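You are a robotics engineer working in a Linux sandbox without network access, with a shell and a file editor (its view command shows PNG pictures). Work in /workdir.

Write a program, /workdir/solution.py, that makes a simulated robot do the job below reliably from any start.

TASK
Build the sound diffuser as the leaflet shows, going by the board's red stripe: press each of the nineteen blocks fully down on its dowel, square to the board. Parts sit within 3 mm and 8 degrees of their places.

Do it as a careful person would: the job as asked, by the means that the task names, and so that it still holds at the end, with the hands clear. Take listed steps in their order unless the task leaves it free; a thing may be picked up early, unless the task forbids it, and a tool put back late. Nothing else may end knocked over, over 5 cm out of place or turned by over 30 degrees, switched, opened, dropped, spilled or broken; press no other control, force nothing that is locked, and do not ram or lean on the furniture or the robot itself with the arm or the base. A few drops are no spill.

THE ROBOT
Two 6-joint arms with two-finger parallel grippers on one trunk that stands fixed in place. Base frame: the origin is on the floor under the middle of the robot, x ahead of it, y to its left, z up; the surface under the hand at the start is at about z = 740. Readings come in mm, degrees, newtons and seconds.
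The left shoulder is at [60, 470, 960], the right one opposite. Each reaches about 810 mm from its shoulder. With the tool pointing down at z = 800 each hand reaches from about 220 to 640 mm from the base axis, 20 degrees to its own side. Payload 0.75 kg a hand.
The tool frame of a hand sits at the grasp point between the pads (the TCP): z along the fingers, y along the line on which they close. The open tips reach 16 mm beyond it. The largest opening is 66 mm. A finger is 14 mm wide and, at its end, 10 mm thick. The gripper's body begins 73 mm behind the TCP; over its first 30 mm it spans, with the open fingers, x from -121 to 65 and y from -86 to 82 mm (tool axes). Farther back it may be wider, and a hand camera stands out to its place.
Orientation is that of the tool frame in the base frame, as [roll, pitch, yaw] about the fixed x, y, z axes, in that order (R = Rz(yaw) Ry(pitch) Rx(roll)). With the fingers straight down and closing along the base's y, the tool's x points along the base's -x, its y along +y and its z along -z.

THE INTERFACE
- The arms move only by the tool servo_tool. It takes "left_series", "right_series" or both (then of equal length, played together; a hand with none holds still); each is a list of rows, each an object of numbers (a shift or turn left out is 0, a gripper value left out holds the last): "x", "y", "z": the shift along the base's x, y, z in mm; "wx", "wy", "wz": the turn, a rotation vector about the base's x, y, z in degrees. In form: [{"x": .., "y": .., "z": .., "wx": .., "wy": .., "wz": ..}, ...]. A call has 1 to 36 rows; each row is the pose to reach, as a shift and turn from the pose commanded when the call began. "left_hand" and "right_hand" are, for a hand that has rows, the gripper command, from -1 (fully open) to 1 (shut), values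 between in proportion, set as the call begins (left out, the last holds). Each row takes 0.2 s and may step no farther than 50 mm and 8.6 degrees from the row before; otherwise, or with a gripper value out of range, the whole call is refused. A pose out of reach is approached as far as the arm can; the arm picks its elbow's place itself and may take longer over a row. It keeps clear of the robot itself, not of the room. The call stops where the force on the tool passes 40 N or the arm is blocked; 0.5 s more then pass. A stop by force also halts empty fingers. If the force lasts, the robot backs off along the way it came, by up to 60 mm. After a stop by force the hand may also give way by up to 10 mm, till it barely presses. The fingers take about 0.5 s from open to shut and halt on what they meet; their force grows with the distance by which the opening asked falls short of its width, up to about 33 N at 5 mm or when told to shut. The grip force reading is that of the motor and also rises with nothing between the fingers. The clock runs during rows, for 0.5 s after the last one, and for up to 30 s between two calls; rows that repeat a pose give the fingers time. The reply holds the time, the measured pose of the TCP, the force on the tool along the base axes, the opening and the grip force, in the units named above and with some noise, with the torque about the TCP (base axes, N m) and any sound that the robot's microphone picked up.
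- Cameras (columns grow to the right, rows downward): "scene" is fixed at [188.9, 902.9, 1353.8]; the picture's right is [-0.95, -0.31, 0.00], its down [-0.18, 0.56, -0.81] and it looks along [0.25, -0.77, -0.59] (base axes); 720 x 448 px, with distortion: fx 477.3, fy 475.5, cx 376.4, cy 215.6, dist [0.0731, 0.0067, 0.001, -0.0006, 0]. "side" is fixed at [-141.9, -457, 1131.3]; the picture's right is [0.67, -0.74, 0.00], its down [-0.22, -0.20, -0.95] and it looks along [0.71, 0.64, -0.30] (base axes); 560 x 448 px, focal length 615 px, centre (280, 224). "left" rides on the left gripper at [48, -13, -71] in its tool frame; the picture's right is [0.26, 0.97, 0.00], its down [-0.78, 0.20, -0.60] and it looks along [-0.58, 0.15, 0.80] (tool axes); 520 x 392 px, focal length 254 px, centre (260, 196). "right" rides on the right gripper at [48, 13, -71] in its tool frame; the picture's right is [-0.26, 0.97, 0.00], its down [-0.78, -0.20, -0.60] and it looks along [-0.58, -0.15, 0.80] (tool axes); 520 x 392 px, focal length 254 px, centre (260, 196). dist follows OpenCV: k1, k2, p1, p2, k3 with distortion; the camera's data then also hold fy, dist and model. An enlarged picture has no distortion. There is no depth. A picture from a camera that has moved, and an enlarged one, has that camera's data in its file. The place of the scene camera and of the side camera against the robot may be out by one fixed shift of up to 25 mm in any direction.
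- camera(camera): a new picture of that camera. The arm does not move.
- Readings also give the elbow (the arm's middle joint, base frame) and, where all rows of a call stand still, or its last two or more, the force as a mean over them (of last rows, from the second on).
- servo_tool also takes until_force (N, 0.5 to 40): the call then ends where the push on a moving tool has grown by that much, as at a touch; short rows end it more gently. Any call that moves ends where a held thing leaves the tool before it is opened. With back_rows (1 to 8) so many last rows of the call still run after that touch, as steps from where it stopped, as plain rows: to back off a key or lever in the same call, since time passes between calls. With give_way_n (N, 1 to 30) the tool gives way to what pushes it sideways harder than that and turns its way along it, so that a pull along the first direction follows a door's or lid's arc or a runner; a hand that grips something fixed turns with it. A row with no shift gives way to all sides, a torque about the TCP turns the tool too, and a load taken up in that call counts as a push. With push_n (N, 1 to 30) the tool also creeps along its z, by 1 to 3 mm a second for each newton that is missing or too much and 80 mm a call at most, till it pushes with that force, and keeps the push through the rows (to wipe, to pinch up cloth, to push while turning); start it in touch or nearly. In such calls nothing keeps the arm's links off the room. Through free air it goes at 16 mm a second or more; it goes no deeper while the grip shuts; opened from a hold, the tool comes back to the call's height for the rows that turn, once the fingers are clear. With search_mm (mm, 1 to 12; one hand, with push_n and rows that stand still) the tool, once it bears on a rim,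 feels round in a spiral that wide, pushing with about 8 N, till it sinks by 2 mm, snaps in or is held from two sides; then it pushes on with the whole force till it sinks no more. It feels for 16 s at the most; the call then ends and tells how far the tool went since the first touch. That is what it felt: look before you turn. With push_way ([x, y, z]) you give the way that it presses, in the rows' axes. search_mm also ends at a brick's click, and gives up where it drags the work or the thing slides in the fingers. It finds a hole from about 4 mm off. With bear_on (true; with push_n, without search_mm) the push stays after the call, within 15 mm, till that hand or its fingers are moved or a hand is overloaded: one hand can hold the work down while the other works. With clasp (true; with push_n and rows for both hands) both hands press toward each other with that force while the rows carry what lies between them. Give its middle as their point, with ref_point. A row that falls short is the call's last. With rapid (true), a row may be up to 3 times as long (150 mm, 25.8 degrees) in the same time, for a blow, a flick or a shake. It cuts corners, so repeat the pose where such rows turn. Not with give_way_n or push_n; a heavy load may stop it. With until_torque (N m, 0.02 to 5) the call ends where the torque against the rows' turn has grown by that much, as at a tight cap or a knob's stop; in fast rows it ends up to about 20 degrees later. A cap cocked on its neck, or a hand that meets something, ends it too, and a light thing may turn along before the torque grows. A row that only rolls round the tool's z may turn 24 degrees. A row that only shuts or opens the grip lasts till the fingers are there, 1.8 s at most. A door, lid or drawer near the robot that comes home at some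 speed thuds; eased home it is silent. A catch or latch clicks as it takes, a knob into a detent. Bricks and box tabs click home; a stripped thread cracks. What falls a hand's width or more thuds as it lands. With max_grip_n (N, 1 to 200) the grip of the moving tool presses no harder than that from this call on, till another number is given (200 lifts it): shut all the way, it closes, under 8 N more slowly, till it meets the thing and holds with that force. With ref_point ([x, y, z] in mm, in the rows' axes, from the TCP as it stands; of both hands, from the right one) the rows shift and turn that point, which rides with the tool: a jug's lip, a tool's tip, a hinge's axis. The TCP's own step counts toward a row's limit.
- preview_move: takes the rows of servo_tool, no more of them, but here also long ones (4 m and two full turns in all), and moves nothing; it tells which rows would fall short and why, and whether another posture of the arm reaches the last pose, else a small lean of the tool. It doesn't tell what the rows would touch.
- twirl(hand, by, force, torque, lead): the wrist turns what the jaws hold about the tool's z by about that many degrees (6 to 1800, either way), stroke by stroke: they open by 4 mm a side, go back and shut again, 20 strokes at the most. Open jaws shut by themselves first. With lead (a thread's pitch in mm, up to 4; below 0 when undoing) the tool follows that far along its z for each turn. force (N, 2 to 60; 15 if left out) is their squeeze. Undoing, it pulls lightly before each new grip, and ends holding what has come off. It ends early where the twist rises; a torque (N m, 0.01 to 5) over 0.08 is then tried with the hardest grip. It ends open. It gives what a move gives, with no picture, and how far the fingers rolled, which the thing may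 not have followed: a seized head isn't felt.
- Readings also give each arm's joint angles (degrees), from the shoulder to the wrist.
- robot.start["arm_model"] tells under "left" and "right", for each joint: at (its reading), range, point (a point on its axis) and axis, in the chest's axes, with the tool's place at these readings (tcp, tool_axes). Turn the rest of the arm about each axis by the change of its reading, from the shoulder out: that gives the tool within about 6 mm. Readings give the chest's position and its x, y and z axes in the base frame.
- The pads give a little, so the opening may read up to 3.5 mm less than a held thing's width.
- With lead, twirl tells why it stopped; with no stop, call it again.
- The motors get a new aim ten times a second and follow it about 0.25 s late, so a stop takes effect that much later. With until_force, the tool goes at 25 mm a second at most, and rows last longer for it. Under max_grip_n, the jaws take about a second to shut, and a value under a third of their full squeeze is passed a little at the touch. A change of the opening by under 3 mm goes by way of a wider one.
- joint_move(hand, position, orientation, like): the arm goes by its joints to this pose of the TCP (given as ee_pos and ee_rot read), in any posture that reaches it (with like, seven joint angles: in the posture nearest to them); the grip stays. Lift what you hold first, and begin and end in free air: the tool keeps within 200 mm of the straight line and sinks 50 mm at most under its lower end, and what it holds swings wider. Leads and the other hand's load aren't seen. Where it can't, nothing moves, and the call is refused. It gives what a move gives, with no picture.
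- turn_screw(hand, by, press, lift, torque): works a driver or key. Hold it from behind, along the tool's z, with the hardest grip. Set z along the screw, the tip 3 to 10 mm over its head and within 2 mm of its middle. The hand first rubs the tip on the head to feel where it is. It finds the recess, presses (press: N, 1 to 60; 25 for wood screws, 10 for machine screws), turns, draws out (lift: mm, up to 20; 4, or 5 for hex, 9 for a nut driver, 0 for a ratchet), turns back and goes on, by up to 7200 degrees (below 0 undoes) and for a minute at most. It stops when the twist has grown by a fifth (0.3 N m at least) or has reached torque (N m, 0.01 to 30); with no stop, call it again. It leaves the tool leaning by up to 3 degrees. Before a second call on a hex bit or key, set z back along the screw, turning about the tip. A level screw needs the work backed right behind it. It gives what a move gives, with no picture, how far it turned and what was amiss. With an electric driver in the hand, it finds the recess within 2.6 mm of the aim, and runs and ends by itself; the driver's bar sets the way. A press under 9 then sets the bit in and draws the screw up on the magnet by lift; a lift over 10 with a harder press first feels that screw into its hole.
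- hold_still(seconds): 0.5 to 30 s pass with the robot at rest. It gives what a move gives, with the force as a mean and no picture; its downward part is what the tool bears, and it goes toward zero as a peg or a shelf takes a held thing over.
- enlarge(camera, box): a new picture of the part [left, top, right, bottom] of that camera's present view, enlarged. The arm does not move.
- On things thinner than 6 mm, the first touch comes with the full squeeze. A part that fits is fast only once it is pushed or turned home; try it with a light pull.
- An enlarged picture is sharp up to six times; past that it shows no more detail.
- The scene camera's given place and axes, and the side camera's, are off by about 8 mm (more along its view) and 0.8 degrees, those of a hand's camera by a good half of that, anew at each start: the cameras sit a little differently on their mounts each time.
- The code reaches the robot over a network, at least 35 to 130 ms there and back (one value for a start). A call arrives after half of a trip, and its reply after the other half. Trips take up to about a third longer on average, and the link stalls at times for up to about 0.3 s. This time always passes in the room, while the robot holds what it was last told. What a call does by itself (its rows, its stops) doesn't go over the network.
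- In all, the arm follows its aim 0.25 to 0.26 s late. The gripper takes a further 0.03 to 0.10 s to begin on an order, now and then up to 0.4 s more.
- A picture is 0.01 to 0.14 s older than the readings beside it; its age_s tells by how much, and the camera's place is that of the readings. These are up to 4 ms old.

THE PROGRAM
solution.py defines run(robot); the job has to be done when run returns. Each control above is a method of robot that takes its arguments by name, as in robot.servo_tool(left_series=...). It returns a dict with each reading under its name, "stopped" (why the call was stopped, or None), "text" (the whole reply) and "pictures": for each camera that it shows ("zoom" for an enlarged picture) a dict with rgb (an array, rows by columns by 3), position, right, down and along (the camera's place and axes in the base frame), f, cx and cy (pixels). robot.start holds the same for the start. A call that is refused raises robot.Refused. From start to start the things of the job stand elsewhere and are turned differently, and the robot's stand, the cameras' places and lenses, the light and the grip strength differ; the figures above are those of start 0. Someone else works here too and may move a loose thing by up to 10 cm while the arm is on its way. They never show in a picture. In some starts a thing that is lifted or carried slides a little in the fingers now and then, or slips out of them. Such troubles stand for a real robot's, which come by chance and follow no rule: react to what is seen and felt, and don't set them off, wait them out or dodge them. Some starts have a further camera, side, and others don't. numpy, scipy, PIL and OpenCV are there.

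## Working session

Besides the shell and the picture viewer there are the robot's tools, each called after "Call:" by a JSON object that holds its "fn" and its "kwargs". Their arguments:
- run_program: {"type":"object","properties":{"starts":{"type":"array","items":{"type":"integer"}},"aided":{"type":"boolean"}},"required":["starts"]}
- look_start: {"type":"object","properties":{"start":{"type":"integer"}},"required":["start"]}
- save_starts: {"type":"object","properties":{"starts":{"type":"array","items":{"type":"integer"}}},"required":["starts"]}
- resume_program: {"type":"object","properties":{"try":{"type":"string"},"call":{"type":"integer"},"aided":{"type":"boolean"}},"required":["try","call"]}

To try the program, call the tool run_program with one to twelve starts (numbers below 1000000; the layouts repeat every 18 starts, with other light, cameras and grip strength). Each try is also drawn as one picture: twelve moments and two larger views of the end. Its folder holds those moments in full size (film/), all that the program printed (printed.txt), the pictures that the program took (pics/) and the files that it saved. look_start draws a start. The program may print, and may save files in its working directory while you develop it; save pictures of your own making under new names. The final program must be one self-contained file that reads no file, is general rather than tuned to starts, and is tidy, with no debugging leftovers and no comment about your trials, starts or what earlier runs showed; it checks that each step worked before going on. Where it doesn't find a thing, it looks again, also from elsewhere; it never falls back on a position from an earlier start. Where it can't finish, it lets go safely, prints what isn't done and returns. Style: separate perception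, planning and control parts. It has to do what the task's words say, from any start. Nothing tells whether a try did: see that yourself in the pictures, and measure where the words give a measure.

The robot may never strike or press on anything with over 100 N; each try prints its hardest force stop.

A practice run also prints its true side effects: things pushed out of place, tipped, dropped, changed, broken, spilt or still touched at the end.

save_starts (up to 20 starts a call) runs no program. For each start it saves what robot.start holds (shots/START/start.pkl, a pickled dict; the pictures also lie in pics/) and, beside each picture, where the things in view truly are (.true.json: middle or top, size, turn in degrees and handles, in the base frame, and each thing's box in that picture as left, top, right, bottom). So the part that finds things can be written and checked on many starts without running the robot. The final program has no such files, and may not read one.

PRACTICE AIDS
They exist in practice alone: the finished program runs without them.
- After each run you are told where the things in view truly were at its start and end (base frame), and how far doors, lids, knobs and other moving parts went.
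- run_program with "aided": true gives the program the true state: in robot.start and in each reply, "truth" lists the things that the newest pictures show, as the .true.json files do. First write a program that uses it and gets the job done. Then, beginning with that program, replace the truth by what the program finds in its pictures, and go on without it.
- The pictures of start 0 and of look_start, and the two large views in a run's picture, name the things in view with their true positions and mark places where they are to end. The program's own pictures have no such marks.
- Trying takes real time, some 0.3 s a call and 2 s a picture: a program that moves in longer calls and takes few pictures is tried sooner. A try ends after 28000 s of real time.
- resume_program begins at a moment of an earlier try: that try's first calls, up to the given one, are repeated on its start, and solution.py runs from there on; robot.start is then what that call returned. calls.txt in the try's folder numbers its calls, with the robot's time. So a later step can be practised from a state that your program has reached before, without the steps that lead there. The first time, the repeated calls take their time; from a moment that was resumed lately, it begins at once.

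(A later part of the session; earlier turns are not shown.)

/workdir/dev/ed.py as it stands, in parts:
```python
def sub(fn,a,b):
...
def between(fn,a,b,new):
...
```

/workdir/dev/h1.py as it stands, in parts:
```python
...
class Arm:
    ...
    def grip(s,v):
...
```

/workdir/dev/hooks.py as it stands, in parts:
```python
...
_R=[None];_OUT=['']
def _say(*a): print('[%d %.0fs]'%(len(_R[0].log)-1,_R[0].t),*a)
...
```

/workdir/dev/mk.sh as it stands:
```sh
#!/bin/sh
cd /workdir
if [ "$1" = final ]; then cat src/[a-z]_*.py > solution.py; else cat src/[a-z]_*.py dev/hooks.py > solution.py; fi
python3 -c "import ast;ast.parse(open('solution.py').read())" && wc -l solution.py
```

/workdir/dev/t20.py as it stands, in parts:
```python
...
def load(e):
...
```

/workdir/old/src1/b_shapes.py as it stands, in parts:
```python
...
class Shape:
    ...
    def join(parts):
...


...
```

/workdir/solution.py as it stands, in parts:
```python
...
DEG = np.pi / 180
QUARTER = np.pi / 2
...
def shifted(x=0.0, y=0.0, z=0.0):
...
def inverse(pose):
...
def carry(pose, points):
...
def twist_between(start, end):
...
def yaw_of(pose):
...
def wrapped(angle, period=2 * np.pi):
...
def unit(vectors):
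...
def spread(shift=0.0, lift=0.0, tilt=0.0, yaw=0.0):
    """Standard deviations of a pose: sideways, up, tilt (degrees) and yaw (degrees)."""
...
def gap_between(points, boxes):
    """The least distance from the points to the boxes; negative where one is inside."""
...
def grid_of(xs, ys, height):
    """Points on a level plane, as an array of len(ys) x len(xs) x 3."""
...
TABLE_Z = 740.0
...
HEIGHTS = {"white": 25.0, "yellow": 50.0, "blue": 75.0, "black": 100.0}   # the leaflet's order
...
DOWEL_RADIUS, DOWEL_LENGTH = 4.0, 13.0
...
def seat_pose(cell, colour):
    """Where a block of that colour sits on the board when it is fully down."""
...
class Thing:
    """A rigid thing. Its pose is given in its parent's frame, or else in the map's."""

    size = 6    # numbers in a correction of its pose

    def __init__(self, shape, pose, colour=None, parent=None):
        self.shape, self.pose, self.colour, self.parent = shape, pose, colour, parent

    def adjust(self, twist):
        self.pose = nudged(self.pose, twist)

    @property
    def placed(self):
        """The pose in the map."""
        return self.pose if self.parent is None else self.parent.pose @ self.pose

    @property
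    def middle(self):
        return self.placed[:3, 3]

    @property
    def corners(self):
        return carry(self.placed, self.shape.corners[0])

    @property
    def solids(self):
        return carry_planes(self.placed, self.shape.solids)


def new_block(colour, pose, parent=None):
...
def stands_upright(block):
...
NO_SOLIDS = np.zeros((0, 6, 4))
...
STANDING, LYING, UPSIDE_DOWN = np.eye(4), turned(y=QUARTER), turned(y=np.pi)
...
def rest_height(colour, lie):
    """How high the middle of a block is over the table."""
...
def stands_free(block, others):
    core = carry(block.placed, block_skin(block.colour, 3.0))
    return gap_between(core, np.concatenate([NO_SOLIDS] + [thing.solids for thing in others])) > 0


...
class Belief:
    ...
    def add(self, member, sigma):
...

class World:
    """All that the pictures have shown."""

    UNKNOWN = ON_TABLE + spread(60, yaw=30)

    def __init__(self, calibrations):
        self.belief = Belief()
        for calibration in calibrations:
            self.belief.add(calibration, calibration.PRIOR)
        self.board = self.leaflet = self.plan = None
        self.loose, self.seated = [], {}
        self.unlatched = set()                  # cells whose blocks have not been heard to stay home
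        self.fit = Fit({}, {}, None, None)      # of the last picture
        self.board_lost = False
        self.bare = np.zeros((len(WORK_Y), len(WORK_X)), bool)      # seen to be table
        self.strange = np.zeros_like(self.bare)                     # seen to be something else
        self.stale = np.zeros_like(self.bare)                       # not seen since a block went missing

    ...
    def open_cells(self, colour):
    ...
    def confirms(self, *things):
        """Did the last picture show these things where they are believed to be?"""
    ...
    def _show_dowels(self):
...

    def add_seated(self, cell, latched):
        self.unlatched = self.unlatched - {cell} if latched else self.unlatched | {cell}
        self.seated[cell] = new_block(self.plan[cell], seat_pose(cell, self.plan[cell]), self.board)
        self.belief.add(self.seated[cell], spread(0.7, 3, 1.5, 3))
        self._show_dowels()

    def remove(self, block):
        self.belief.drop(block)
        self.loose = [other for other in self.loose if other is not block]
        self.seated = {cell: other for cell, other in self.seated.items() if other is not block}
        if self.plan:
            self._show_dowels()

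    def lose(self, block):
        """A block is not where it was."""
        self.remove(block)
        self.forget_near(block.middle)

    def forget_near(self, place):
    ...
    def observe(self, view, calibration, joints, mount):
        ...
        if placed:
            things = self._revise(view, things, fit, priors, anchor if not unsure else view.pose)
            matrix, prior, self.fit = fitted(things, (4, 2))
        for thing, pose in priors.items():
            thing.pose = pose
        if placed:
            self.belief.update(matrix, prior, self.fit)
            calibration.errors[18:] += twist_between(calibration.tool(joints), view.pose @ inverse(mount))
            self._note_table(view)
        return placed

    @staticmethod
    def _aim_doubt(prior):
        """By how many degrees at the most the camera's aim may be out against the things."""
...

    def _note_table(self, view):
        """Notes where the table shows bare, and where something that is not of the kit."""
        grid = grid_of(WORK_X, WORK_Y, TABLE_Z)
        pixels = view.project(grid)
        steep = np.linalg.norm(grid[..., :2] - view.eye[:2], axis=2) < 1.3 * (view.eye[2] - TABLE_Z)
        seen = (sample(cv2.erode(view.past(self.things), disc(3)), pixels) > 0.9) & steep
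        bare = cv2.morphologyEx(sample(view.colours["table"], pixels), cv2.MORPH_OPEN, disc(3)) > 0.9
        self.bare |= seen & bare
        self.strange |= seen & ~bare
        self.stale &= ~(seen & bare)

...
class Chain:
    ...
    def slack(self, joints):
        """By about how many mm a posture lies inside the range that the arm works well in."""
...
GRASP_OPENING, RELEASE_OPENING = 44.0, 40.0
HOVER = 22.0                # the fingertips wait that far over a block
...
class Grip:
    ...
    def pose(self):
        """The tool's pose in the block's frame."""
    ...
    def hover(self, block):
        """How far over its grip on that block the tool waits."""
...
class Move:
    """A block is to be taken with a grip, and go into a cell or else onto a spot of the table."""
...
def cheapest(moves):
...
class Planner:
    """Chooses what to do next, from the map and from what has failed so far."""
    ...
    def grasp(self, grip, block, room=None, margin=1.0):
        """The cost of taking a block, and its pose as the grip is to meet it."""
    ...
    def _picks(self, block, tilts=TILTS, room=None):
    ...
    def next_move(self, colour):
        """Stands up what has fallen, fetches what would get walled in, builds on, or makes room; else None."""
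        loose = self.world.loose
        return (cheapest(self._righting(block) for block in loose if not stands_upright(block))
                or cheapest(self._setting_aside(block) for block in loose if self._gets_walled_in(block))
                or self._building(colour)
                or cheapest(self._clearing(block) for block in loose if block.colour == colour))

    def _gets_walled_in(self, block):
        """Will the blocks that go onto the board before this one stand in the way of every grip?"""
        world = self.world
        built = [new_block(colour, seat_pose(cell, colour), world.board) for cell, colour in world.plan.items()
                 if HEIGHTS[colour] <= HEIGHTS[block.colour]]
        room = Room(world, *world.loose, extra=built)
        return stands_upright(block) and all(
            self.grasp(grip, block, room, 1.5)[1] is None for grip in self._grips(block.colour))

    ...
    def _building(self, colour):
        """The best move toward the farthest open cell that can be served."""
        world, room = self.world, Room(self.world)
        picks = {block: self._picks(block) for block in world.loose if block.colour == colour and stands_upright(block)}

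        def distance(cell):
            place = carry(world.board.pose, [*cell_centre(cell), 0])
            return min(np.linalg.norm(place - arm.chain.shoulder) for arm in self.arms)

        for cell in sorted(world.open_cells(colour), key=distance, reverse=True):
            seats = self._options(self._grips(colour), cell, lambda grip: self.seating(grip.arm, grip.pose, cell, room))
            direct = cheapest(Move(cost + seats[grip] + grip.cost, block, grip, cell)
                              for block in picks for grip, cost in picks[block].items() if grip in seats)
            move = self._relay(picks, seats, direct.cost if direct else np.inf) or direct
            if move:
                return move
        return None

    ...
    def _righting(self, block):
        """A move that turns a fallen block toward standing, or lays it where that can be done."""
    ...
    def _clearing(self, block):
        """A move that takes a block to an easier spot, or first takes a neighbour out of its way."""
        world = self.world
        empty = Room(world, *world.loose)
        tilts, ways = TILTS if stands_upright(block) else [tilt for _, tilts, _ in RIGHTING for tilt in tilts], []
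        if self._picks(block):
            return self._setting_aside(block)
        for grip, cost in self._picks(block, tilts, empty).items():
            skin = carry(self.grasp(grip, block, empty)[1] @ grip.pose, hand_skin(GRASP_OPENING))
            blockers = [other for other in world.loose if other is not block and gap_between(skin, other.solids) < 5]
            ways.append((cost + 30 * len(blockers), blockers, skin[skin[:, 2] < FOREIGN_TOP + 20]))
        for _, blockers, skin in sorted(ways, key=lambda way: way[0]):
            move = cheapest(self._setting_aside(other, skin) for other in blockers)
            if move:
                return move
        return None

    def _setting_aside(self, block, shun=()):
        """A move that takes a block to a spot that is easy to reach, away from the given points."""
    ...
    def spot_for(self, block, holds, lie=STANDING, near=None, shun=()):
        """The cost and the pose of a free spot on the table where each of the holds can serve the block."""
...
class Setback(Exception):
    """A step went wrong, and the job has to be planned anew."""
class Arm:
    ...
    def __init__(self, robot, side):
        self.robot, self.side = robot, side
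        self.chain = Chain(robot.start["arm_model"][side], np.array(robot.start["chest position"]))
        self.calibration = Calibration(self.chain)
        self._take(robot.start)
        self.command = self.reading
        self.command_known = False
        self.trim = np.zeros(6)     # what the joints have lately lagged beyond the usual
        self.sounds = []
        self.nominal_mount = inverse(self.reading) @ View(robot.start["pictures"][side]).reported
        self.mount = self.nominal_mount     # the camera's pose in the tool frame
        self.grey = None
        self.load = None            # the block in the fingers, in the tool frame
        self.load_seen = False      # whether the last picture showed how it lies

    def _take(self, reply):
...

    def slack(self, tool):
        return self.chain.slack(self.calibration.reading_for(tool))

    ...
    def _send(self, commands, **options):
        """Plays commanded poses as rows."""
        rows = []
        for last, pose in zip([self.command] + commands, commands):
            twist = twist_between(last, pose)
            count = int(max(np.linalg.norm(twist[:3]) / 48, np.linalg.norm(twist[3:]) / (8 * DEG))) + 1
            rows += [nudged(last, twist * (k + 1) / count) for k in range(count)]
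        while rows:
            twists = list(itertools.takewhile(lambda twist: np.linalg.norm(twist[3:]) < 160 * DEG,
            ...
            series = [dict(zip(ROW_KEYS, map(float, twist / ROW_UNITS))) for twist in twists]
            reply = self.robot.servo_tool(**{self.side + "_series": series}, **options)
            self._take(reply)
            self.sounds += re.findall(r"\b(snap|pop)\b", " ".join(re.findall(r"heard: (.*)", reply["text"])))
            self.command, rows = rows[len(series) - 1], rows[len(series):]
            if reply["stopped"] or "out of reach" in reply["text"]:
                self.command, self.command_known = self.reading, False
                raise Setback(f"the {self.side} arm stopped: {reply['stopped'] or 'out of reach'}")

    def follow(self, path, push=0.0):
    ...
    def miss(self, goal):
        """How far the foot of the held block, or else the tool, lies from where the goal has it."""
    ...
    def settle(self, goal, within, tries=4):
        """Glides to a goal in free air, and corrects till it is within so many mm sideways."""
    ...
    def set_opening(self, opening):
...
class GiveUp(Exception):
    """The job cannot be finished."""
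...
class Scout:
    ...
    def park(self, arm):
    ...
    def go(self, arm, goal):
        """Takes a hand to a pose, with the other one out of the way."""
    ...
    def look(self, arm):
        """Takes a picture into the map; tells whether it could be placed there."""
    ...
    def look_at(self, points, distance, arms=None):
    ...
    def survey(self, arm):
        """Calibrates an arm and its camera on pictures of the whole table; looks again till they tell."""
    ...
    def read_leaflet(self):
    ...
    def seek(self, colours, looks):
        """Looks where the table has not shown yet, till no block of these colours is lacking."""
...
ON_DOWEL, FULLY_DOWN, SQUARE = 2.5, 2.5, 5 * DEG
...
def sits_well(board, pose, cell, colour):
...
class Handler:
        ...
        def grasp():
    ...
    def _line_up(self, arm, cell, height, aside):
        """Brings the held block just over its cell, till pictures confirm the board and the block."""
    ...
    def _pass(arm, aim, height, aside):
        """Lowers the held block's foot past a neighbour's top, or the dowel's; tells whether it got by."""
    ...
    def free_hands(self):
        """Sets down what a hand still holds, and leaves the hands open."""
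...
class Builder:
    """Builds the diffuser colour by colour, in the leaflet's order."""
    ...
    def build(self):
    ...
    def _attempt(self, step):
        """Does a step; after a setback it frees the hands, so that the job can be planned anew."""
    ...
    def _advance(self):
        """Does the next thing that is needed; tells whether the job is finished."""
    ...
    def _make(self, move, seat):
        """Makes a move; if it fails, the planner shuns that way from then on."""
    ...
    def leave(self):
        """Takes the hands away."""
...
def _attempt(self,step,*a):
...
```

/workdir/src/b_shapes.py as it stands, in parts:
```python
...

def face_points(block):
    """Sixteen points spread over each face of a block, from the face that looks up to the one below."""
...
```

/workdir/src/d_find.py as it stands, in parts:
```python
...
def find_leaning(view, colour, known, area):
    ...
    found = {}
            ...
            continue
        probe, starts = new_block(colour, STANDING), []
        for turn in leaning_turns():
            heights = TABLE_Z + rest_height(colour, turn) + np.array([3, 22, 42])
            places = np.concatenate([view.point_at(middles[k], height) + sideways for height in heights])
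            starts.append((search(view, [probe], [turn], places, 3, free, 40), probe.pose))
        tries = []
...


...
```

```bash
cd /workdir && cat src/j_job*; cat dev/hooks.py
```

```text
# ======================================================================================
# The job: looking
# ======================================================================================

# Tool poses that together overlook all the table in reach: x, y, z, yaw and outward lean (degrees)
SURVEY = {
    "left": [(300, 200, 1060, 0, 0), (400, 200, 1040, 0, 15), (420, 120, 1000, -80, 0), (300, 20, 1020, 0, 0),
             (420, 330, 1000, 80, 0), (400, 430, 1030, 0, 15), (290, 450, 1040, 20, 0)],
    "right": [(300, -40, 1020, 0, 0), (400, -120, 1020, 0, 15), (420, -120, 1000, -70, 0), (300, -200, 1020, 0, 0)],
}
SURVEY_OFFSETS = ((0, 0, 0, 0, 0), (-20, 60, 10, 15, 8), (-30, -60, -20, -15, -8), (-40, 0, 20, 30, 0))
PARKS = {"left": (300, 450, 1000, 0, 0), "right": (300, -400, 1020, 0, 0)}


class GiveUp(Exception):
    """The job cannot be finished."""


def tool_pose(x, y, z, yaw, lean):
    return shifted(x, y, z) @ turned(z=yaw * DEG) @ turned(y=-lean * DEG) @ TOOL_DOWN


class Scout:
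    """Moves the hands about in free air, and keeps the map up to date."""

    def __init__(self, robot):
        self.robot = robot
        self.arms = [Arm(robot, side) for side in ("left", "right")]
        self.world = World(self.arms)
        self.planner = Planner(self.world, self.arms)
        self.readings = Counter()       # of the leaflet
        self.parked = set()

    def park(self, arm):
        if arm not in self.parked:
            arm.travel(route(arm, Room(self.world), tool_pose(*PARKS[arm.side])))
            self.parked.add(arm)

    def go(self, arm, goal):
        """Takes a hand to a pose, with the other one out of the way."""
        for other in self.arms:
            if other is not arm:
                self.park(other)
        self.parked.discard(arm)
        arm.travel(route(arm, Room(self.world), goal))

    def look(self, arm):
        """Takes a picture into the map; tells whether it could be placed there."""
        view, joints = arm.view_of(arm.snapshot())
        if arm.load:
            if not arm.holds_block():
                raise Setback("the block has left the fingers")
            share, pose = fit_load(view, arm.mount, arm.load, self.world.blocks)
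            arm.load_seen = share > 0.7
            if arm.load_seen:
                arm.load.pose = pose
            view.add_riders(carry_planes(inverse(arm.mount), arm.load.solids))
        return self._observe(arm, view, joints)

    def _observe(self, arm, view, joints):
        world = self.world
        if not world.observe(view, arm.calibration, joints, arm.mount):
            return False
        self.planner.eyes.append(view.eye)
        if world.leaflet and not world.plan:
            plan = read_plan(view, world.leaflet, world.blocks)
            if plan:
                self.readings[tuple(plan.items())] += 1
                if self.readings[tuple(plan.items())] > max(1, self.readings.total() / 2):
                    world.set_plan(plan)
        return True

    def look_at(self, points, distance, arms=None):
        arm, tool = self.planner.viewpoint(np.reshape(points, (-1, 3)), distance, arms)
        if arm is None:
            return False
        self.go(arm, clear_above(arm, Room(self.world), tool))
        return self.look(arm)

    def survey(self):
        """Maps the table from above; starts afresh, with further pictures, till they agree."""
        pictures = {arm: [] for arm in self.arms}
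        for offset in SURVEY_OFFSETS:
            self.world.clear()
            for arm in self.arms:
                arm.set_opening(FULL_OPENING)
                arm.take_bearings()
            for arm in self.arms:
                fresh = []
                for place in SURVEY[arm.side]:
                    self.go(arm, tool_pose(*np.add(place, offset)))
                    fresh.append(arm.snapshot())
                pictures[arm] = fresh + pictures[arm]
            if all(self._calibrate(arm, pictures[arm]) for arm in self.arms) and len(self.world.loose) >= 10:
                return
        raise GiveUp("the board and its blocks are not to be found")

    def _calibrate(self, arm, pictures):
        """Sets an arm's camera on its fingers, and takes the pictures into the map; tells whether most fit."""
        arm.mount, merit = calibrate_mount(pictures, arm.nominal_mount, arm.opening)
        if merit < 0.9:
            return False
        arm.grey = table_grey([arm.view_of(picture)[0] for picture in pictures])
        pending = pictures
        for _ in range(2):
            pending = [picture for picture in pending if not self._observe(arm, *arm.view_of(picture))]
        return len(pending) <= len(pictures) / 2

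    def read_leaflet(self):
        world = self.world
        for _ in range(10):
            if world.plan:
                return
            if world.leaflet:
                self.look_at(plan_points(world.leaflet, rectangle(0, BOARD_HALF)[:4]), 230)
            else:
                self.look_at(world.board.middle + [190, -60, 60], 330)
        raise GiveUp("the leaflet could not be read")

    def seek(self, colours, looks):
        """Looks where the table has not shown yet, till no block of these colours is lacking."""
        searched = []
        while any(self.world.lacking(colour) > 0 for colour in colours) and len(searched) < looks:
            searched.append(self.planner.blind_spot(searched))
            self.look_at(searched[-1] + grid_of((-20, 20), (-20, 20), 30), 230)

    def look_at_board(self, arms=None):
        """Looks at the board, from one side after another, till it shows where it lies."""
        for _ in range(6):
            self.look_at(self.world.board.corners[1::2] + [0, 0, 40], 250, arms)
            if self.world.confirms_board():
                return
        raise GiveUp("the board is not to be found")


# ======================================================================================
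# The job: handling the blocks
# ======================================================================================

PUSHES = (5.0, 10.0, 15.0, 20.0)    # N
ON_DOWEL, FULLY_DOWN, SQUARE = 2.5, 2.5, 5 * DEG


def seat_error(board, pose, cell, colour):
    """How far a block lies beside its seat, above it, and turned from it."""
    local = inverse(board.pose @ seat_pose(cell, colour)) @ pose
    return np.linalg.norm(local[:2, 3]), local[2, 3], abs(wrapped(yaw_of(local), QUARTER))


def sits_well(board, pose, cell, colour):
    return np.less(seat_error(board, pose, cell, colour), (ON_DOWEL, FULLY_DOWN, SQUARE)).all()


class Handler:
    """Takes single blocks, and presses them onto the board or sets them on the table."""

    def __init__(self, scout):
        self.scout, self.world, self.planner = scout, scout.world, scout.planner

    def pick(self, grip, block):
        """Comes over a block, makes sure by sight that it is there, and grips it."""
        arm, world = grip.arm, self.world

        def grasp():
            turn = self.planner.grasp(grip, block, margin=0)[1] if block in world.blocks else None
            if turn is None:
                raise Setback(f"a {block.colour} block is not free to take where it was")
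            return turn, turn @ grip.pose, shifted(z=grip.hover(block)) @ turn @ grip.pose

        arm.set_opening(GRASP_OPENING)
        for attempt in range(4):
            self.scout.go(arm, shifted(z=12 * (attempt % 2)) @ grasp()[2])
            self.scout.look(arm)
            turn, tool, hover = grasp()
            twist = twist_between(arm.tool, hover)
            if world.confirms(block) and np.linalg.norm(twist[:2]) < 8 and np.linalg.norm(twist[3:]) < 8 * DEG:
                break
        else:
            world.lose(block)
            raise Setback(f"a {block.colour} block does not show where it was")
        arm.settle(shifted(z=6 - HOVER) @ hover, 1.8)
        arm.settle(tool, 2.5, tries=2)
        if np.linalg.norm(arm.miss(tool) * [1, 1, 0.7]) > 4:
            raise Setback("the fingers did not get down round the block")
        arm.set_opening(0)
        if not arm.holds_block():
            raise Setback("the fingers did not close on the block")
        world.remove(block)
        place = carry(inverse(arm.tool), turn[:3, 3]) * [1, 0, 1]
        arm.load, arm.load_seen = new_block(block.colour, pose_of(grip.pose[:3, :3].T, place)), False

    def _aim(self, arm, cell):
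        """A function that gives the tool's pose with the held block's foot so high over its seat."""
        turn = self.planner.seating(arm, inverse(arm.load.pose), cell, margin=0)[1]
        if turn is None:
            raise Setback("the hand has no room at the dowel")
        board = self.world.board
        seat = inverse(board.pose) @ turn
        return lambda height, aside=(0, 0): board.pose @ shifted(*aside, height) @ seat @ inverse(arm.load.pose)

    def seat(self, arm, cell):
        """Lowers the held block past its neighbours onto its dowel, presses it down and lets go."""
        levels = gates(self.world, cell)
        for _ in range(3):
            aim = self._line_up(arm, cell, *levels[0])
            if all(self._pass(arm, aim, *level) for level in levels) and self._press(arm, aim, cell):
                return self._leave_seated(arm, cell)
            self.world.board_touched()
            arm.glide(shifted(z=-arm.miss(aim(levels[0][0] + 12))[2]) @ arm.tool)
        raise Setback(f"a {arm.load.colour} block would not go down on its dowel")

    def reseat(self, arm, cell):
        """Squares and presses a block that has been gripped on its dowel."""
        self._press(arm, self._aim(arm, cell), cell)
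        self._leave_seated(arm, cell)

    def _line_up(self, arm, cell, height, aside):
        """Brings the held block just over its cell, till pictures confirm the board and the block."""
        world, scout = self.world, self.scout
        scout.go(arm, clear_above(arm, Room(world), drawn_back(arm, self._aim(arm, cell)(height))))
        scout.look(arm)
        if not (world.confirms_board() and arm.load_seen):
            scout.look_at_board([arm])
        if not arm.load_seen:
            raise Setback("the block does not show in the fingers")
        aim = self._aim(arm, cell)
        for attempt in range(5):
            miss = arm.miss(aim(height + 5, aside))
            if attempt and np.linalg.norm(miss[:2]) < 2 and miss[2] > -3:
                return aim
            if not attempt or np.linalg.norm(miss[:2]) > 6 or miss[2] < -3:
                scout.go(arm, aim(height + 11, aside))
            arm.settle(aim(height + 5, aside), 1.2)
            scout.look(arm)
            if world.board_lost:
                break
        raise Setback("the block could not be lined up with its dowel")

    @staticmethod
    def _pass(arm, aim, height, aside):
        """Lowers the held block's foot past a neighbour's top, or the dowel's; tells whether it got by."""
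        for nudge in ((0, 0), (0, 0), (0, 1.5), (0, -1.5), (1.5, 0), (-1.5, 0)):
            arm.settle(aim(height + 4, aside + nudge), 0.9)
            arm.glide(aim(height - 6, aside + nudge), 4)
            if arm.miss(aim(height))[2] < -3:
                return True
        return False

    def _press(self, arm, aim, cell):
        """Presses harder and harder till the block snaps home, or is seen to be fully down.

        The lightest push stays on, since a block that is lifted by a hair comes unlatched.
        """
        arm.sounds = []
        for push in PUSHES:
            arm.glide(aim(-1), 3, push)
            if arm.latched:
                break
        if push > PUSHES[0]:
            arm.glide(aim(-1), 3, PUSHES[0])
        if arm.latched:
            return True
        self.scout.look(arm)
        return sits_well(self.world.board, arm.tool @ arm.load.pose, cell, arm.load.colour)

    def _leave_seated(self, arm, cell):
        self.world.board_touched()
        self._let_go(arm, RELEASE_OPENING)
        self.world.add_seated(cell, arm.latched)
        self.scout.look(arm)

    @staticmethod
    def _let_go(arm, opening):
        """Opens the fingers and lifts them clear of the block; gives the block's pose."""
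        block = new_block(arm.load.colour, arm.tool @ arm.load.pose)
        arm.set_opening(opening)
        arm.load = None
        tips = carry(arm.tool, hand_skin(opening))[:, 2].min()
        arm.glide(shifted(z=block.corners[:, 2].max() + HOVER - tips) @ arm.tool)
        return block.pose

    def put_down(self, arm, spot):
        """Sets the held block on a spot of the table. If it does not show in the fingers, feels for the table."""
        world, colour = self.world, arm.load.colour

        def aim():
            room = Room(world)
            turn = station(arm, room, spot, inverse(arm.load.pose), 20, GRASP_OPENING, 0)[1]
            if turn is None or room.gap(carry(shifted(z=10) @ turn, block_skin(colour))) < 6:
                raise Setback("the spot on the table is not free")
            return turn @ inverse(arm.load.pose)

        self.scout.go(arm, clear_above(arm, Room(world), aim()))
        self.scout.look(arm)
        tool = aim()
        highest = 0 if arm.load_seen else arm.slide_room
        self.scout.go(arm, shifted(z=highest + 20) @ tool)
        arm.settle(shifted(z=highest + 7) @ tool, 2.5)
        for height in np.arange(highest, -7, -6):
            arm.glide(shifted(z=height) @ tool, 3, 2.0)
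            if arm.miss(shifted(z=height) @ tool)[2] > (-1 if arm.load_seen else 3):
                break
        if not arm.holds_block():
            raise Setback("the block has left the fingers")
        place = self._let_go(arm, GRASP_OPENING)[:2, 3]
        world.add_loose(new_block(colour, pose_of(spot[:3, :3], [*place, spot[2, 3]])), ON_TABLE + spread(2, yaw=3))
        self.scout.look(arm)

    def free_hands(self):
        """Sets down what a hand still holds, and leaves the hands open."""
        for arm in self.scout.arms:
            if arm.load and not arm.holds_block():
                self.world.forget_near(arm.tool[:3, 3])
                arm.load = None
            if arm.load:
                hold = [(arm, inverse(arm.load.pose))]
                spots = (self.planner.spot_for(arm.load, hold, lie, arm.tool[:3, 3])[1] for lie, _, _ in RIGHTING)
                spot = next((spot for spot in spots if spot is not None), None)
                if spot is None:
                    raise GiveUp("there is no spot to set a block down")
                self.put_down(arm, spot)
            elif arm.opening < RELEASE_OPENING - 2:
                arm.set_opening(RELEASE_OPENING)


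# ======================================================================================
# The job: the whole of it
# ======================================================================================

class Builder:
    """Builds the diffuser colour by colour, in the leaflet's order."""

    MOST_SETBACKS, MOST_STEPS, MOST_MENDS = 40, 150, 2

    def __init__(self, robot):
        self.scout = Scout(robot)
        self.world, self.planner = self.scout.world, self.scout.planner
        self.handler = Handler(self.scout)
        self.setbacks = 0
        self.mends = Counter()
        self.inspected = None       # the seated blocks at the last inspection

    def build(self):
        self.scout.survey()
        self.scout.read_leaflet()
        self._attempt(lambda: self.scout.seek(HEIGHTS, 10))
        for _ in range(self.MOST_STEPS):
            if self._attempt(self._advance):
                return
        raise GiveUp("the job takes too many steps")

    def _attempt(self, step):
        """Does a step; after a setback it frees the hands, so that the job can be planned anew."""
        try:
            return step()
        except Setback as setback:
            print("Trying again:", setback)
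            self.setbacks += 1
            if self.setbacks > self.MOST_SETBACKS:
                raise GiveUp("too many steps went wrong") from setback
            return self._attempt(self.handler.free_hands)

    def faulty_cells(self):
        world = self.world
        return [cell for cell, block in world.seated.items()
                if cell in world.unlatched or not sits_well(world.board, block.placed, cell, block.colour)]

    def _advance(self):
        """Does the next thing that is needed; tells whether the job is finished."""
        world = self.world
        if world.board_lost:
            self.scout.look_at_board()
        for cell in self.faulty_cells():
            move = self.mends[cell] < self.MOST_MENDS and self.planner.regrip(cell)
            if move:
                self.mends[cell] += 1
                return self._make(move, self.handler.reseat)
        colour = next((colour for colour in HEIGHTS if world.open_cells(colour)), None)
        between_colours = colour is None or len(world.open_cells(colour)) == COUNTS[colour]
        if between_colours and world.seated and self.inspected != set(world.seated.values()):
            self.inspected = set(world.seated.values())
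            for _ in range(2):
                self.scout.look_at_board()
            return False
        if colour is None:
            return True
        self.scout.seek(HEIGHTS if world.suspect.any() else [colour], 6)
        move = self.planner.next_move(colour)
        if move is None:
            raise GiveUp(f"no {colour} block can be brought to its dowel")
        return self._make(move, self.handler.seat)

    def _make(self, move, seat):
        """Makes a move; if it fails, the planner shuns that way from then on."""
        blame = move.block
        try:
            self.handler.pick(move.grip, move.block)
            if move.cell is None:
                self.handler.put_down(move.grip.arm, move.spot)
            else:
                blame = move.cell
                seat(move.grip.arm, move.cell)
        except Setback:
            self.planner.failures[blame, move.grip.arm, move.grip.tilt] += 1
            raise
        return False

    def leave(self):
        """Takes the hands away."""
        self.handler.free_hands()
        for arm in self.scout.arms:
            self.scout.park(arm)


def run(robot):
    builder = Builder(robot)
    try:
        builder.build()
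    except GiveUp as reason:
        print("Not done:", reason)
    builder.leave()


# ---- development hooks ----
import pickle as _pickle, time as _time, traceback as _tb
np.set_printoptions(precision=2,suppress=True,linewidth=200)
class Rec:
    def __init__(s,robot):
        s._r=robot; s.start=robot.start; s.Refused=robot.Refused; s.log=[('start',{},robot.start)]; s.t=0
    def __getattr__(s,n):
        f=getattr(s._r,n)
        def g(**k):
            r=f(**k); s.t=r.get('time_s',s.t); q=dict(r)
            if 'pictures' in q: q['pictures']={c:dict(p,rgb=cv2.imencode('.png',p['rgb'])[1]) for c,p in q['pictures'].items()}
            s.log.append((n,k,q)); return r
        return g
    def save(s):
        _pickle.dump(s.log,open('log.pkl','wb'))
_R=[None];_OUT=['']
def _say(*a): print('[%d %.0fs]'%(len(_R[0].log)-1,_R[0].t),*a)
def _draw(view,things,im,col,others=()):
    if things:
        e=visible_edges(view,things,others)
        if len(e.thing):
            for p in view.project(e.in_map(things)[0]):
                x,y=np.round(p).astype(int); im[y,x]=col
_obs=Scout._observe
def _observe(self,arm,view,joints):
    W=self.world;P=view.pose;t=_time.process_time();ok=_obs(self,arm,view,joints);n=len(_R[0].log)-1
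    im=view.rgb.astype(np.uint8);_draw(view,W.things,im,(0,255,0))
    if arm.load:
        Q,r=view.pose,view.riders;view.pose=arm.mount;view.riders=r[:-1];_draw(view,[arm.load],im,(255,0,255));view.pose,view.riders=Q,r
    _observe.n+=1
    cv2.putText(im,str(n),(4,385),0,.6,(255,255,0),2)
    cv2.imwrite(_OUT[0]+'look%04d_%03d.jpg'%(n,_observe.n),im[...,::-1],[1,92])
    _say(' look',arm.side[0],int(ok),twist_between(P,view.pose)/ROW_UNITS,W.fit.count(*W.things),'%.2f'%W.fit.share(*W.things),[W.lacking(c) for c in HEIGHTS],'LOST'*int(W.board_lost),'%.1fs'%(_time.process_time()-t))
    return ok
_observe.n=0;Scout._observe=_observe
_fl=fit_load
def fit_load(view,mount,load,others):
    s,p=_fl(view,mount,load,others);_say(' load',twist_between(load.pose,p)/ROW_UNITS,'%.2f'%s);return s,p
_cm=calibrate_mount
def calibrate_mount(p,nominal,o):
    m,s=_cm(p,nominal,o);_say('mount',twist_between(nominal,m)/ROW_UNITS,s);return m,s
_nm=Planner.next_move
def _next(self,colour):
    t=_time.process_time();m=_nm(self,colour)
    _say('MOVE',colour,m and (round(m.cost,1),m.block.middle.round(),m.grip.arm.side,m.grip.tilt,m.grip.depth,m.cell,None if m.spot is None else m.spot[:2,3]),'%.1fs'%(_time.process_time()-t));return m
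Planner.next_move=_next
_gl=Arm.glide
def _glide(self,goal,step=8.0,push=0.0):
    try: _gl(self,goal,step,push)
    finally: _say('  glide z%.1f'%goal[2,3],push or '',twist_between(goal,self.tool)/ROW_UNITS,np.array(_R[0].log[-1][2][self.side+'_contact_force']),''.join(self.sounds))
Arm.glide=_glide
_seat=Handler._leave_seated
def _seat2(self,arm,cell):
    _seat(self,arm,cell);W=self.world
    if cell in W.seated: _say('SEATED',cell,np.array(seat_error(W.board,W.seated[cell].placed,cell,W.plan[cell]))/[1,1,DEG],arm.sounds)
Handler._leave_seated=_seat2
_rs=Handler.reseat
def _rs2(self,arm,cell): _say('MEND',cell);_rs(self,arm,cell)
Handler.reseat=_rs2
_init=Scout.__init__;_S=[None]
def _init2(self,robot): _init(self,robot);_S[0]=self
Scout.__init__=_init2
class _P(_pickle.Pickler):
    def persistent_id(s,o): return 'robot' if o is _R[0] else 'cls '+o.__name__ if isinstance(o,type) and globals().get(o.__name__) is o and o.__name__[0]!='_' and o not in (Counter,Rotation) else None
class _U(_pickle.Unpickler):
    def persistent_load(s,p): return _R[0] if p=='robot' else globals()[p[4:]]
_at=Builder._attempt
def _attempt(self,step,*a):
    _P(open(_OUT[0]+'state%04d.pkl'%(len(_R[0].log)-1),'wb')).dump(self.scout);return _at(self,step,*a)
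Builder._attempt=_attempt
_run=run
def run(robot):
    _R[0]=robot=robot if hasattr(type(robot),'replay') else Rec(robot);t=_time.time()
    try: _run(robot)
    except Exception: print(_tb.format_exc())
    finally: robot.save()
    W=_S[0].world
    E=np.array([seat_error(W.board,b.placed,c,b.colour) for c,b in W.seated.items()]+[(0,0,0)])
    _say('END seated',len(W.seated),'worst',np.abs(E).max(0)/[1,1,DEG],'real %.0fs cpu %.0fs'%(_time.time()-t,_time.process_time()))
    cv2.imwrite(_OUT[0]+'grid.png',np.dstack([W.bare*120,W.bare*120+footprints(W.things)*100,W.foreign*255]).astype(np.uint8))
    if not _OUT[0]: print('\n'*3000)
```

```bash
cd /workdir && cat dev/ed.py dev/s.sh dev/p.sh dev/st.py dev/l.py; grep -n "stale\|top_face\|find_blocks" src/* dev/hooks.py | head; cp -r src old/src_ctx5
```

```text
def sub(fn,a,b):
    fn=fn if '/' in fn else [f for f in __import__('glob').glob('/workdir/src/'+fn+'_*.py')][0]
    s=open(fn).read(); assert s.count(a)==1,(fn,s.count(a),a); open(fn,'w').write(s.replace(a,b))
def between(fn,a,b,new):
    fn=fn if '/' in fn else [f for f in __import__('glob').glob('/workdir/src/'+fn+'_*.py')][0]
    s=open(fn).read(); assert s.count(a)==1,(fn,s.count(a),a); i=s.index(a); j=s.index(b,i) if b else len(s); open(fn,'w').write(s[:i]+new+s[j:])
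#!/bin/sh
for d in /workdir/runs/$1*; do echo "== $d"; grep -v '^$' $d/printed.txt | sed 's/np.float64//g; s/array//g' | awk '/^\[/{n=$1} !/ glide | look | load |MOVE|SEATED|mount/{print n,$0}' | cut -c1-190; done
#!/bin/sh
# p.sh run first last
grep -v '^$' /workdir/runs/$1*/printed.txt | sed 's/np.float64//g; s/array//g' | awk -v a=$2 -v b=$3 '/^\[/{n=substr($1,2)+0} n>=a&&n<=b' | tr -s ' ' | cut -c1-150
"""helpers: load a state of a run"""
import sys,glob,pickle,cv2,os
def load_src(d=None):
    g=globals()
    for f in ([d+'/solution.py'] if d else sorted(glob.glob('/workdir/src/[a-z]_*.py'))+['/workdir/dev/hooks.py']): exec(compile(open(f).read(),f,'exec'),g)
def rundir(r): return glob.glob('/workdir/runs/'+r+'*')[0]
def state(r,n):
    fs=[f for f in sorted(glob.glob(rundir(r)+'/state*.pkl')) if int(f[-8:-4])<=n]
    return _U(open(fs[-1],'rb')).load()
def log(r): return pickle.load(open(rundir(r)+'/log.pkl','rb'))
def pic(L,n):
    (c,p),=L[n][2]['pictures'].items(); return dict(p,rgb=cv2.imdecode(p['rgb'],1))
def topview(W,fn='/workdir/v/t.png',extra=()):
    im=np.dstack([W.bare*60,W.bare*60,W.bare*60+W.foreign*150]).astype(np.uint8);k=2.5*0.8
    im=cv2.resize(im,None,fx=k,fy=k,interpolation=cv2.INTER_NEAREST)
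    C={'white':(255,255,255),'yellow':(0,220,255),'blue':(255,100,0),'black':(0,0,0),None:(40,80,120)}
    for t in W.things:
        h=cv2.convexHull(np.round(grid_place(t.corners)*k).astype(np.int32));cv2.fillConvexPoly(im,h,C[t.colour]);cv2.polylines(im,[h],True,(0,255,0))
    for p in extra:
        x,y=np.round(grid_place(p)*k).astype(int)
        if 0<=y<im.shape[0] and 0<=x<im.shape[1]: im[y,x]=(255,0,255)
    im=np.ascontiguousarray(im.transpose(1,0,2)[::-1,::-1])
    if fn: cv2.imwrite(fn,im)
    return im
import sys,glob,cv2,numpy as np
d=glob.glob('/workdir/runs/'+sys.argv[1]+'*')[0] if not sys.argv[1].startswith('/') else sys.argv[1];fs=[]
for a in sys.argv[2:]:
    lo,hi=(a.split('-')*2)[:2];fs+=[f for f in sorted(glob.glob(d+'/look*.jpg')) if int(lo)<=int(f.split('look')[-1][:4])<=int(hi)]
ims=[cv2.imread(f) for f in fs];nc=min(3,len(ims));ims+=[ims[0]*0]*(-len(ims)%nc)
cv2.imwrite('/workdir/v/t.png',np.vstack([np.hstack(ims[i:i+nc]) for i in range(0,len(ims),nc)]))
src/g_plan.py:374:            stale = sum(np.exp(-np.linalg.norm(eye - old) / 60) for old in self.eyes[-12:])
src/g_plan.py:375:            cost = 0.02 * abs(lean) + far + 1.5 * stale + np.linalg.norm((tool - arm.tool)[:3, 3]) / 500
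```

```bash
cd /workdir && cat > /tmp/e1.py <<'EOF'
exec(open('/workdir/dev/ed.py').read())
# --- latch bookkeeping
sub('h','''        self.sounds = []
''','''        self.latched = False        # whether the block in hand was last heard to snap home
''')
between('h','''    @property
    def latched(self):''','''    def slack(self, tool):''','')
sub('h','''            reply = self.robot.servo_tool(**{self.side + "_series": series}, **options)
            self._take(reply)
            self.sounds += re.findall(r"\\b(snap|pop)\\b", " ".join(re.findall(r"heard: (.*)", reply["text"])))
''','''            try:
                reply = self.robot.servo_tool(**{self.side + "_series": series}, **options)
            except self.robot.Refused as refusal:
                raise Setback(f"the {self.side} arm refused to move: {refusal}") from refusal
            self._take(reply)
            for sound in re.findall(r"\\b(snap|pop)\\b", " ".join(re.findall(r"heard: (.*)", reply["text"]))):
                self.latched = sound == "snap"
''')
sub('e','''        self.unlatched = set()                  # cells whose blocks have not been heard to stay home
''','''        self.latched = set()                    # the blocks that were heard to snap home
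''')
between('e','''    def add_seated(self, cell, latched):''','''    def remove(self, block):''','''    def add_seated(self, cell, latched):
        block = self.seated[cell] = new_block(self.plan[cell], seat_pose(cell, self.plan[cell]), self.board)
        self.belief.add(block, spread(0.7, 3, 1.5, 3))
        self._show_dowels()
        if latched:
            self.latched.add(block)

    def seat_error(self, pose, cell):
        """How far a block lies beside its seat, above it, and turned from it."""
        local = inverse(self.board.pose @ seat_pose(cell, self.plan[cell])) @ pose
        return np.linalg.norm(local[:2, 3]), local[2, 3], abs(wrapped(yaw_of(local), QUARTER))

    def faulty_cells(self):
        """Where a block was not heard to snap home, or does not look square and fully down."""
        return [cell for cell, block in self.seated.items()
                if block not in self.latched or np.greater(self.seat_error(block.placed, cell), PLAINLY_OFF).any()]

''')
sub('e','''class World:
    """All that''','''SEEN_DOWN, PLAINLY_OFF = (2.5, 2.5, 5 * DEG), (3.0, 4.0, 5 * DEG)      # limits to a block's seat error


class World:
    """All that''')
between('j','''ON_DOWEL, FULLY_DOWN, SQUARE =''','''class Handler:''','''

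''')
sub('j','''        arm.set_opening(0)
''','''        arm.latched = block in world.latched
        arm.set_opening(0)
''')
sub('j','''        arm.sounds = []
''','')
sub('j','''        return sits_well(self.world.board, arm.tool @ arm.load.pose, cell, arm.load.colour)
''','''        return np.less(self.world.seat_error(arm.tool @ arm.load.pose, cell), SEEN_DOWN).all()
''')
between('j','''    def faulty_cells(self):''','''    def _advance(self):''','')
sub('j','for cell in self.faulty_cells():','for cell in world.faulty_cells():')
# --- nudges
sub('j','''        for _ in range(3):
            aim = self._line_up(arm, cell, *levels[0])
            if all(self._pass(arm, aim, *level) for level in levels)''','''        for nudges in NUDGES:
            aim = self._line_up(arm, cell, *levels[0])
            if all(self._pass(arm, aim, *level, nudges) for level in levels)''')
sub('j','''    def _pass(arm, aim, height, aside):''','''    def _pass(arm, aim, height, aside, nudges):''')
sub('j','''        for nudge in ((0, 0), (0, 0), (0, 1.5), (0, -1.5), (1.5, 0), (-1.5, 0)):''','''        for nudge in nudges:''')
sub('j','''PUSHES = (5.0, 10.0, 15.0, 20.0)    # N
''','''PUSHES = (5.0, 10.0, 15.0, 20.0)    # N
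# Where a block that catches on an edge is tried next, round by round
NUDGES = (((0, 0), (0, 0), (0, 1.5), (0, -1.5), (1.5, 0), (-1.5, 0)),
          ((0, 0), (1.5, 1.5), (-1.5, -1.5), (-1.5, 1.5), (1.5, -1.5)),
          ((0, 0), (0, 2.8), (0, -2.8), (2.8, 0), (-2.8, 0)))
''')
# --- approach along the fingers' plane
between('j','''        def grasp():''','''        arm.latched = block in''','''        def grasp():
            turn = self.planner.grasp(grip, block, margin=0)[1] if block in world.blocks else None
            if turn is None:
                raise Setback(f"a {block.colour} block is not free to take where it was")
            return turn, grip.way_down(block, turn)

        arm.set_opening(GRASP_OPENING)
        for attempt in range(4):
            self.scout.go(arm, shifted(z=12 * (attempt % 2)) @ grasp()[1][0])
            self.scout.look(arm)
            turn, (hover, brink, tool) = grasp()
            twist = twist_between(arm.tool, hover)
            if world.confirms(block) and np.linalg.norm(twist[:2]) < 8 and np.linalg.norm(twist[3:]) < 8 * DEG:
                break
        else:
            world.lose(block)
            raise Setback(f"a {block.colour} block does not show where it was")
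        arm.settle(brink, 1.8)
        arm.settle(tool, 2.5, tries=2)
        if np.linalg.norm(arm.miss(tool) * [1, 1, 0.7]) > 4:
            raise Setback("the fingers did not get down round the block")
''')
sub('g','''    @property
    def cost(self):
        """Upright''','''    def way_down(self, block, turn):
        """The tool's poses as it waits over the block, as the tips come to it, and as it grips."""
        tool = turn @ self.pose
        up = unit([0, 0, 1] - tool[2, 1] * tool[:3, 1])
        return [shifted(*up * rise / up[2]) @ tool for rise in (self.hover(block), self.hover(block) - HOVER + 6, 0)]

    @property
    def cost(self):
        """Upright''')
# --- strays
sub('b','''def face_points(block):''','''def stands_on_table(block):
    return block.placed[2, 2] > 0.99 and block.corners[:, 2].min() < TABLE_Z + 6


def face_points(block):''')
between('g','''        """Stands up what has fallen, fetches''','''    def _gets_walled_in''','''        """Picks up what has fallen, fetches what would get walled in, builds on, or makes room; else None."""
        loose = self.world.loose
        fallen = [block for block in loose if not stands_on_table(block)]
        return (cheapest(self._righting(block) for block in fallen if not stands_upright(block))
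                or cheapest(self._clearing(block) for block in fallen)
                or cheapest(self._setting_aside(block) for block in loose if self._gets_walled_in(block))
                or self._building(colour)
                or cheapest(self._clearing(block) for block in loose if block.colour == colour))

''')
sub('g','''        if self._picks(block):
            return self._setting_aside(block)
''','''        if stands_upright(block) and self._picks(block):
            return self._setting_aside(block)
''')
sub('g','''        for cell in sorted(world.open_cells(colour), key=distance, reverse=True):
''','''        def is_clear(cell):
            middle = world.board.pose @ seat_pose(cell, "black")
            return stands_free(new_block("black", middle), world.loose)

        for cell in sorted(filter(is_clear, world.open_cells(colour)), key=distance, reverse=True):
''')
sub('d','''    return gap_between(core, np.concatenate([NO_SOLIDS] + [thing.solids for thing in others])) > 0''',
'''    return gap_between(core, np.concatenate([NO_SOLIDS] + [thing.solids[:1] for thing in others])) > 0''')
sub('d','''            heights = TABLE_Z + rest_height(colour, turn) + np.array([3, 22, 42])
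''','''            heights = rest_height(colour, turn) + np.arange(TABLE_Z + 3, highest + 10, 20)
''')
sub('d','''        probe, starts = new_block(colour, STANDING), []
''','''        probe, starts = new_block(colour, STANDING), []
        highest = max([TABLE_Z + 35] + [thing.corners[:, 2].max() for thing in known
                                        if thing.colour and np.linalg.norm(thing.middle - place) < 90])
''')
# --- holes and blocks found on their dowels
sub('e','''            self._note_table(view)
        return placed
''','''            self._note_table(view)
            self._note_holes(view)
            self._note_seated()
        return placed
''')
sub('e','''    def _note_table(self, view):''','''    def _note_holes(self, view):
        """Turns a block round in the map if its hole shows to be at the other end."""
        for block in filter(self.confirms, self.loose):
            top, bottom = [hole_contrast(view, block, end, self.things) for end in (1, -1)]
            if (top is not None and top > 0.25) or (bottom is not None and bottom < 0.08):
                block.pose = block.pose @ UPSIDE_DOWN

    def _note_seated(self):
        """A block that is found on a dowel for its colour counts as seated, though not as pressed home."""
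        for block in filter(stands_upright, self.loose):
            for cell in self.open_cells(block.colour) if self.plan else ():
                beside, above, _ = self.seat_error(block.placed, cell)
                if beside < 3 and above < DOWEL_LENGTH - 4:
                    self.remove(block)
                    self.add_seated(cell, latched=False)
                    self.seated[cell].pose = inverse(self.board.pose) @ block.pose

    def _note_table(self, view):''')
# --- ending
sub('j','''    MOST_SETBACKS, MOST_STEPS, MOST_MENDS = 40, 150, 2
''','''    MOST_SETBACKS, MOST_STEPS, MOST_MENDS, MOST_STALLS = 40, 150, 2, 5
''')
sub('j','''        self.setbacks = 0
''','''        self.setbacks = self.stalls = 0
''')
sub('j','''        if move is None:
            raise GiveUp(f"no {colour} block can be brought to its dowel")
        return self._make(move, self.handler.seat)
''','''        self.stalls = 0 if move else self.stalls + 1
        if move:
            return self._make(move, self.handler.seat)
        if self.stalls > self.MOST_STALLS:
            raise GiveUp(f"no {colour} block can be brought to its dowel")
        self.scout.look_again(colour)
        return False
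''')
sub('j','''    def look_at_board(self, arms=None):''','''    def look_again(self, colour):
        """Looks from a new side at the board and at each loose block of a colour."""
        self.look_at_board()
        for block in [block for block in self.world.loose if block.colour == colour]:
            self.look_at(block.corners + 4 * unit(block.corners - block.middle), 200)

    def look_at_board(self, arms=None):''')
between('j','''    def leave(self):''',None,'''    def leave(self):
        """Sets down what is still held, and takes the hands away."""
        for _ in range(4):
            try:
                self.handler.free_hands()
                for arm in self.scout.arms:
                    self.scout.park(arm)
                return
            except (Setback, GiveUp) as trouble:
                print("While leaving:", trouble)

    def report(self):
        world = self.world
        if not world.plan:
            print("Not done: no block has been set")
            return
        faults = [f"no {colour} block at (column, row) {cell}" for colour in HEIGHTS for cell in world.open_cells(colour)]
        faults += [f"the block at (column, row) {cell} may not be square and fully down" for cell in world.faulty_cells()]
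        print("Not done: " + "; ".join(faults) if faults else "Done: all nineteen blocks are pressed home")


def run(robot):
    builder = Builder(robot)
    try:
        builder.build()
    except GiveUp as reason:
        print("Stopping:", reason)
    finally:
        builder.leave()
    builder.report()
''')
H='/workdir/dev/hooks.py'
sub(H,"''.join(self.sounds))","'L'*self.latched,' '.join(re.findall(r'heard: (.*)',_R[0].log[-1][2]['text'])))")
sub(H,"np.array(seat_error(W.board,W.seated[cell].placed,cell,W.plan[cell]))/[1,1,DEG],arm.sounds)","np.array(W.seat_error(W.seated[cell].placed,cell))/[1,1,DEG],arm.latched)")
sub(H,"seat_error(W.board,b.placed,c,b.colour)","W.seat_error(b.placed,c)")
sub(H,"_nm=Planner.next_move","""_hc=hole_contrast
def hole_contrast(view,block,end,others):
    c=_hc(view,block,end,others)
    if c is not None and (end<0 or abs(c)>0.1): _say(' hole',block.colour,block.middle.round(),end,'%.2f'%c,'FLIP'*int(c>0.25 if end>0 else c<0.08))
    return c
_nm=Planner.next_move""")
EOF
python3 /tmp/e1.py && dev/mk.sh && python3 -m pyflakes solution.py 2>&1 | head; grep -n "sits_well\|seat_error\|sounds\|unlatched" src/*
```

```text
2538 solution.py
python3.13: No module named pyflakes
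src/e_map.py:187:    def seat_error(self, pose, cell):
src/e_map.py:195:                if block not in self.latched or np.greater(self.seat_error(block.placed, cell), PLAINLY_OFF).any()]
src/e_map.py:360:                beside, above, _ = self.seat_error(block.placed, cell)
src/j_job.py:254:        The lightest push stays on, since a block that is lifted by a hair comes unlatched.
src/j_job.py:265:        return np.less(self.world.seat_error(arm.tool @ arm.load.pose, cell), SEEN_DOWN).all()
```

```bash
cd /workdir && cat > dev/x_lay.py <<'EOF'


# ---- dev: lay one block of each colour down, forget which end has the hole, stand them up again
def _lay(self,colour):
    P,W=self.planner,self.world
    opts=sorted([(c,id(b),b,g) for b in W.loose if b.colour==colour and stands_on_table(b) for g,c in P._picks(b,(47,-47,54,40)).items()],key=lambda e:e[:2])
    for c,_,b,g in opts[:10]:
        extra,spot=P.spot_for(b,[(g.arm,g.pose)],LYING,near=b.middle)
        if spot is not None:
            _say('LAY',colour,b.middle.round(),g.arm.side,g.tilt,g.depth,spot[:3,3])
            self._make(Move(0,b,g,spot=spot),None)
            n=[x for x in W.loose if x.colour==colour and not stands_upright(x)]
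            for x in n:
                for e in (1,-1):
                    self.scout.look_at(carry(x.placed,grid_of((-10,10),(-10,10),e*(HEIGHTS[colour]/2+1)).reshape(-1,3)),170)
            return
    _say('cannot lay',colour)
def _build(self):
    self.scout.survey();self.scout.read_leaflet()
    self._attempt(lambda: self.scout.seek(HEIGHTS, 10))
    for colour in HEIGHTS:
        self._attempt(lambda:_lay(self,colour))
        for b in self.world.loose:
            if not stands_upright(b): b.pose=b.pose@UPSIDE_DOWN;_say('believed flipped')
        for _ in range(5):
            if all(stands_on_table(b) for b in self.world.loose): break
            self._attempt(self._advance)
Builder.build=_build
EOF
dev/mk.sh && cat dev/x_lay.py >> solution.py
```

```text
2538 solution.py
```

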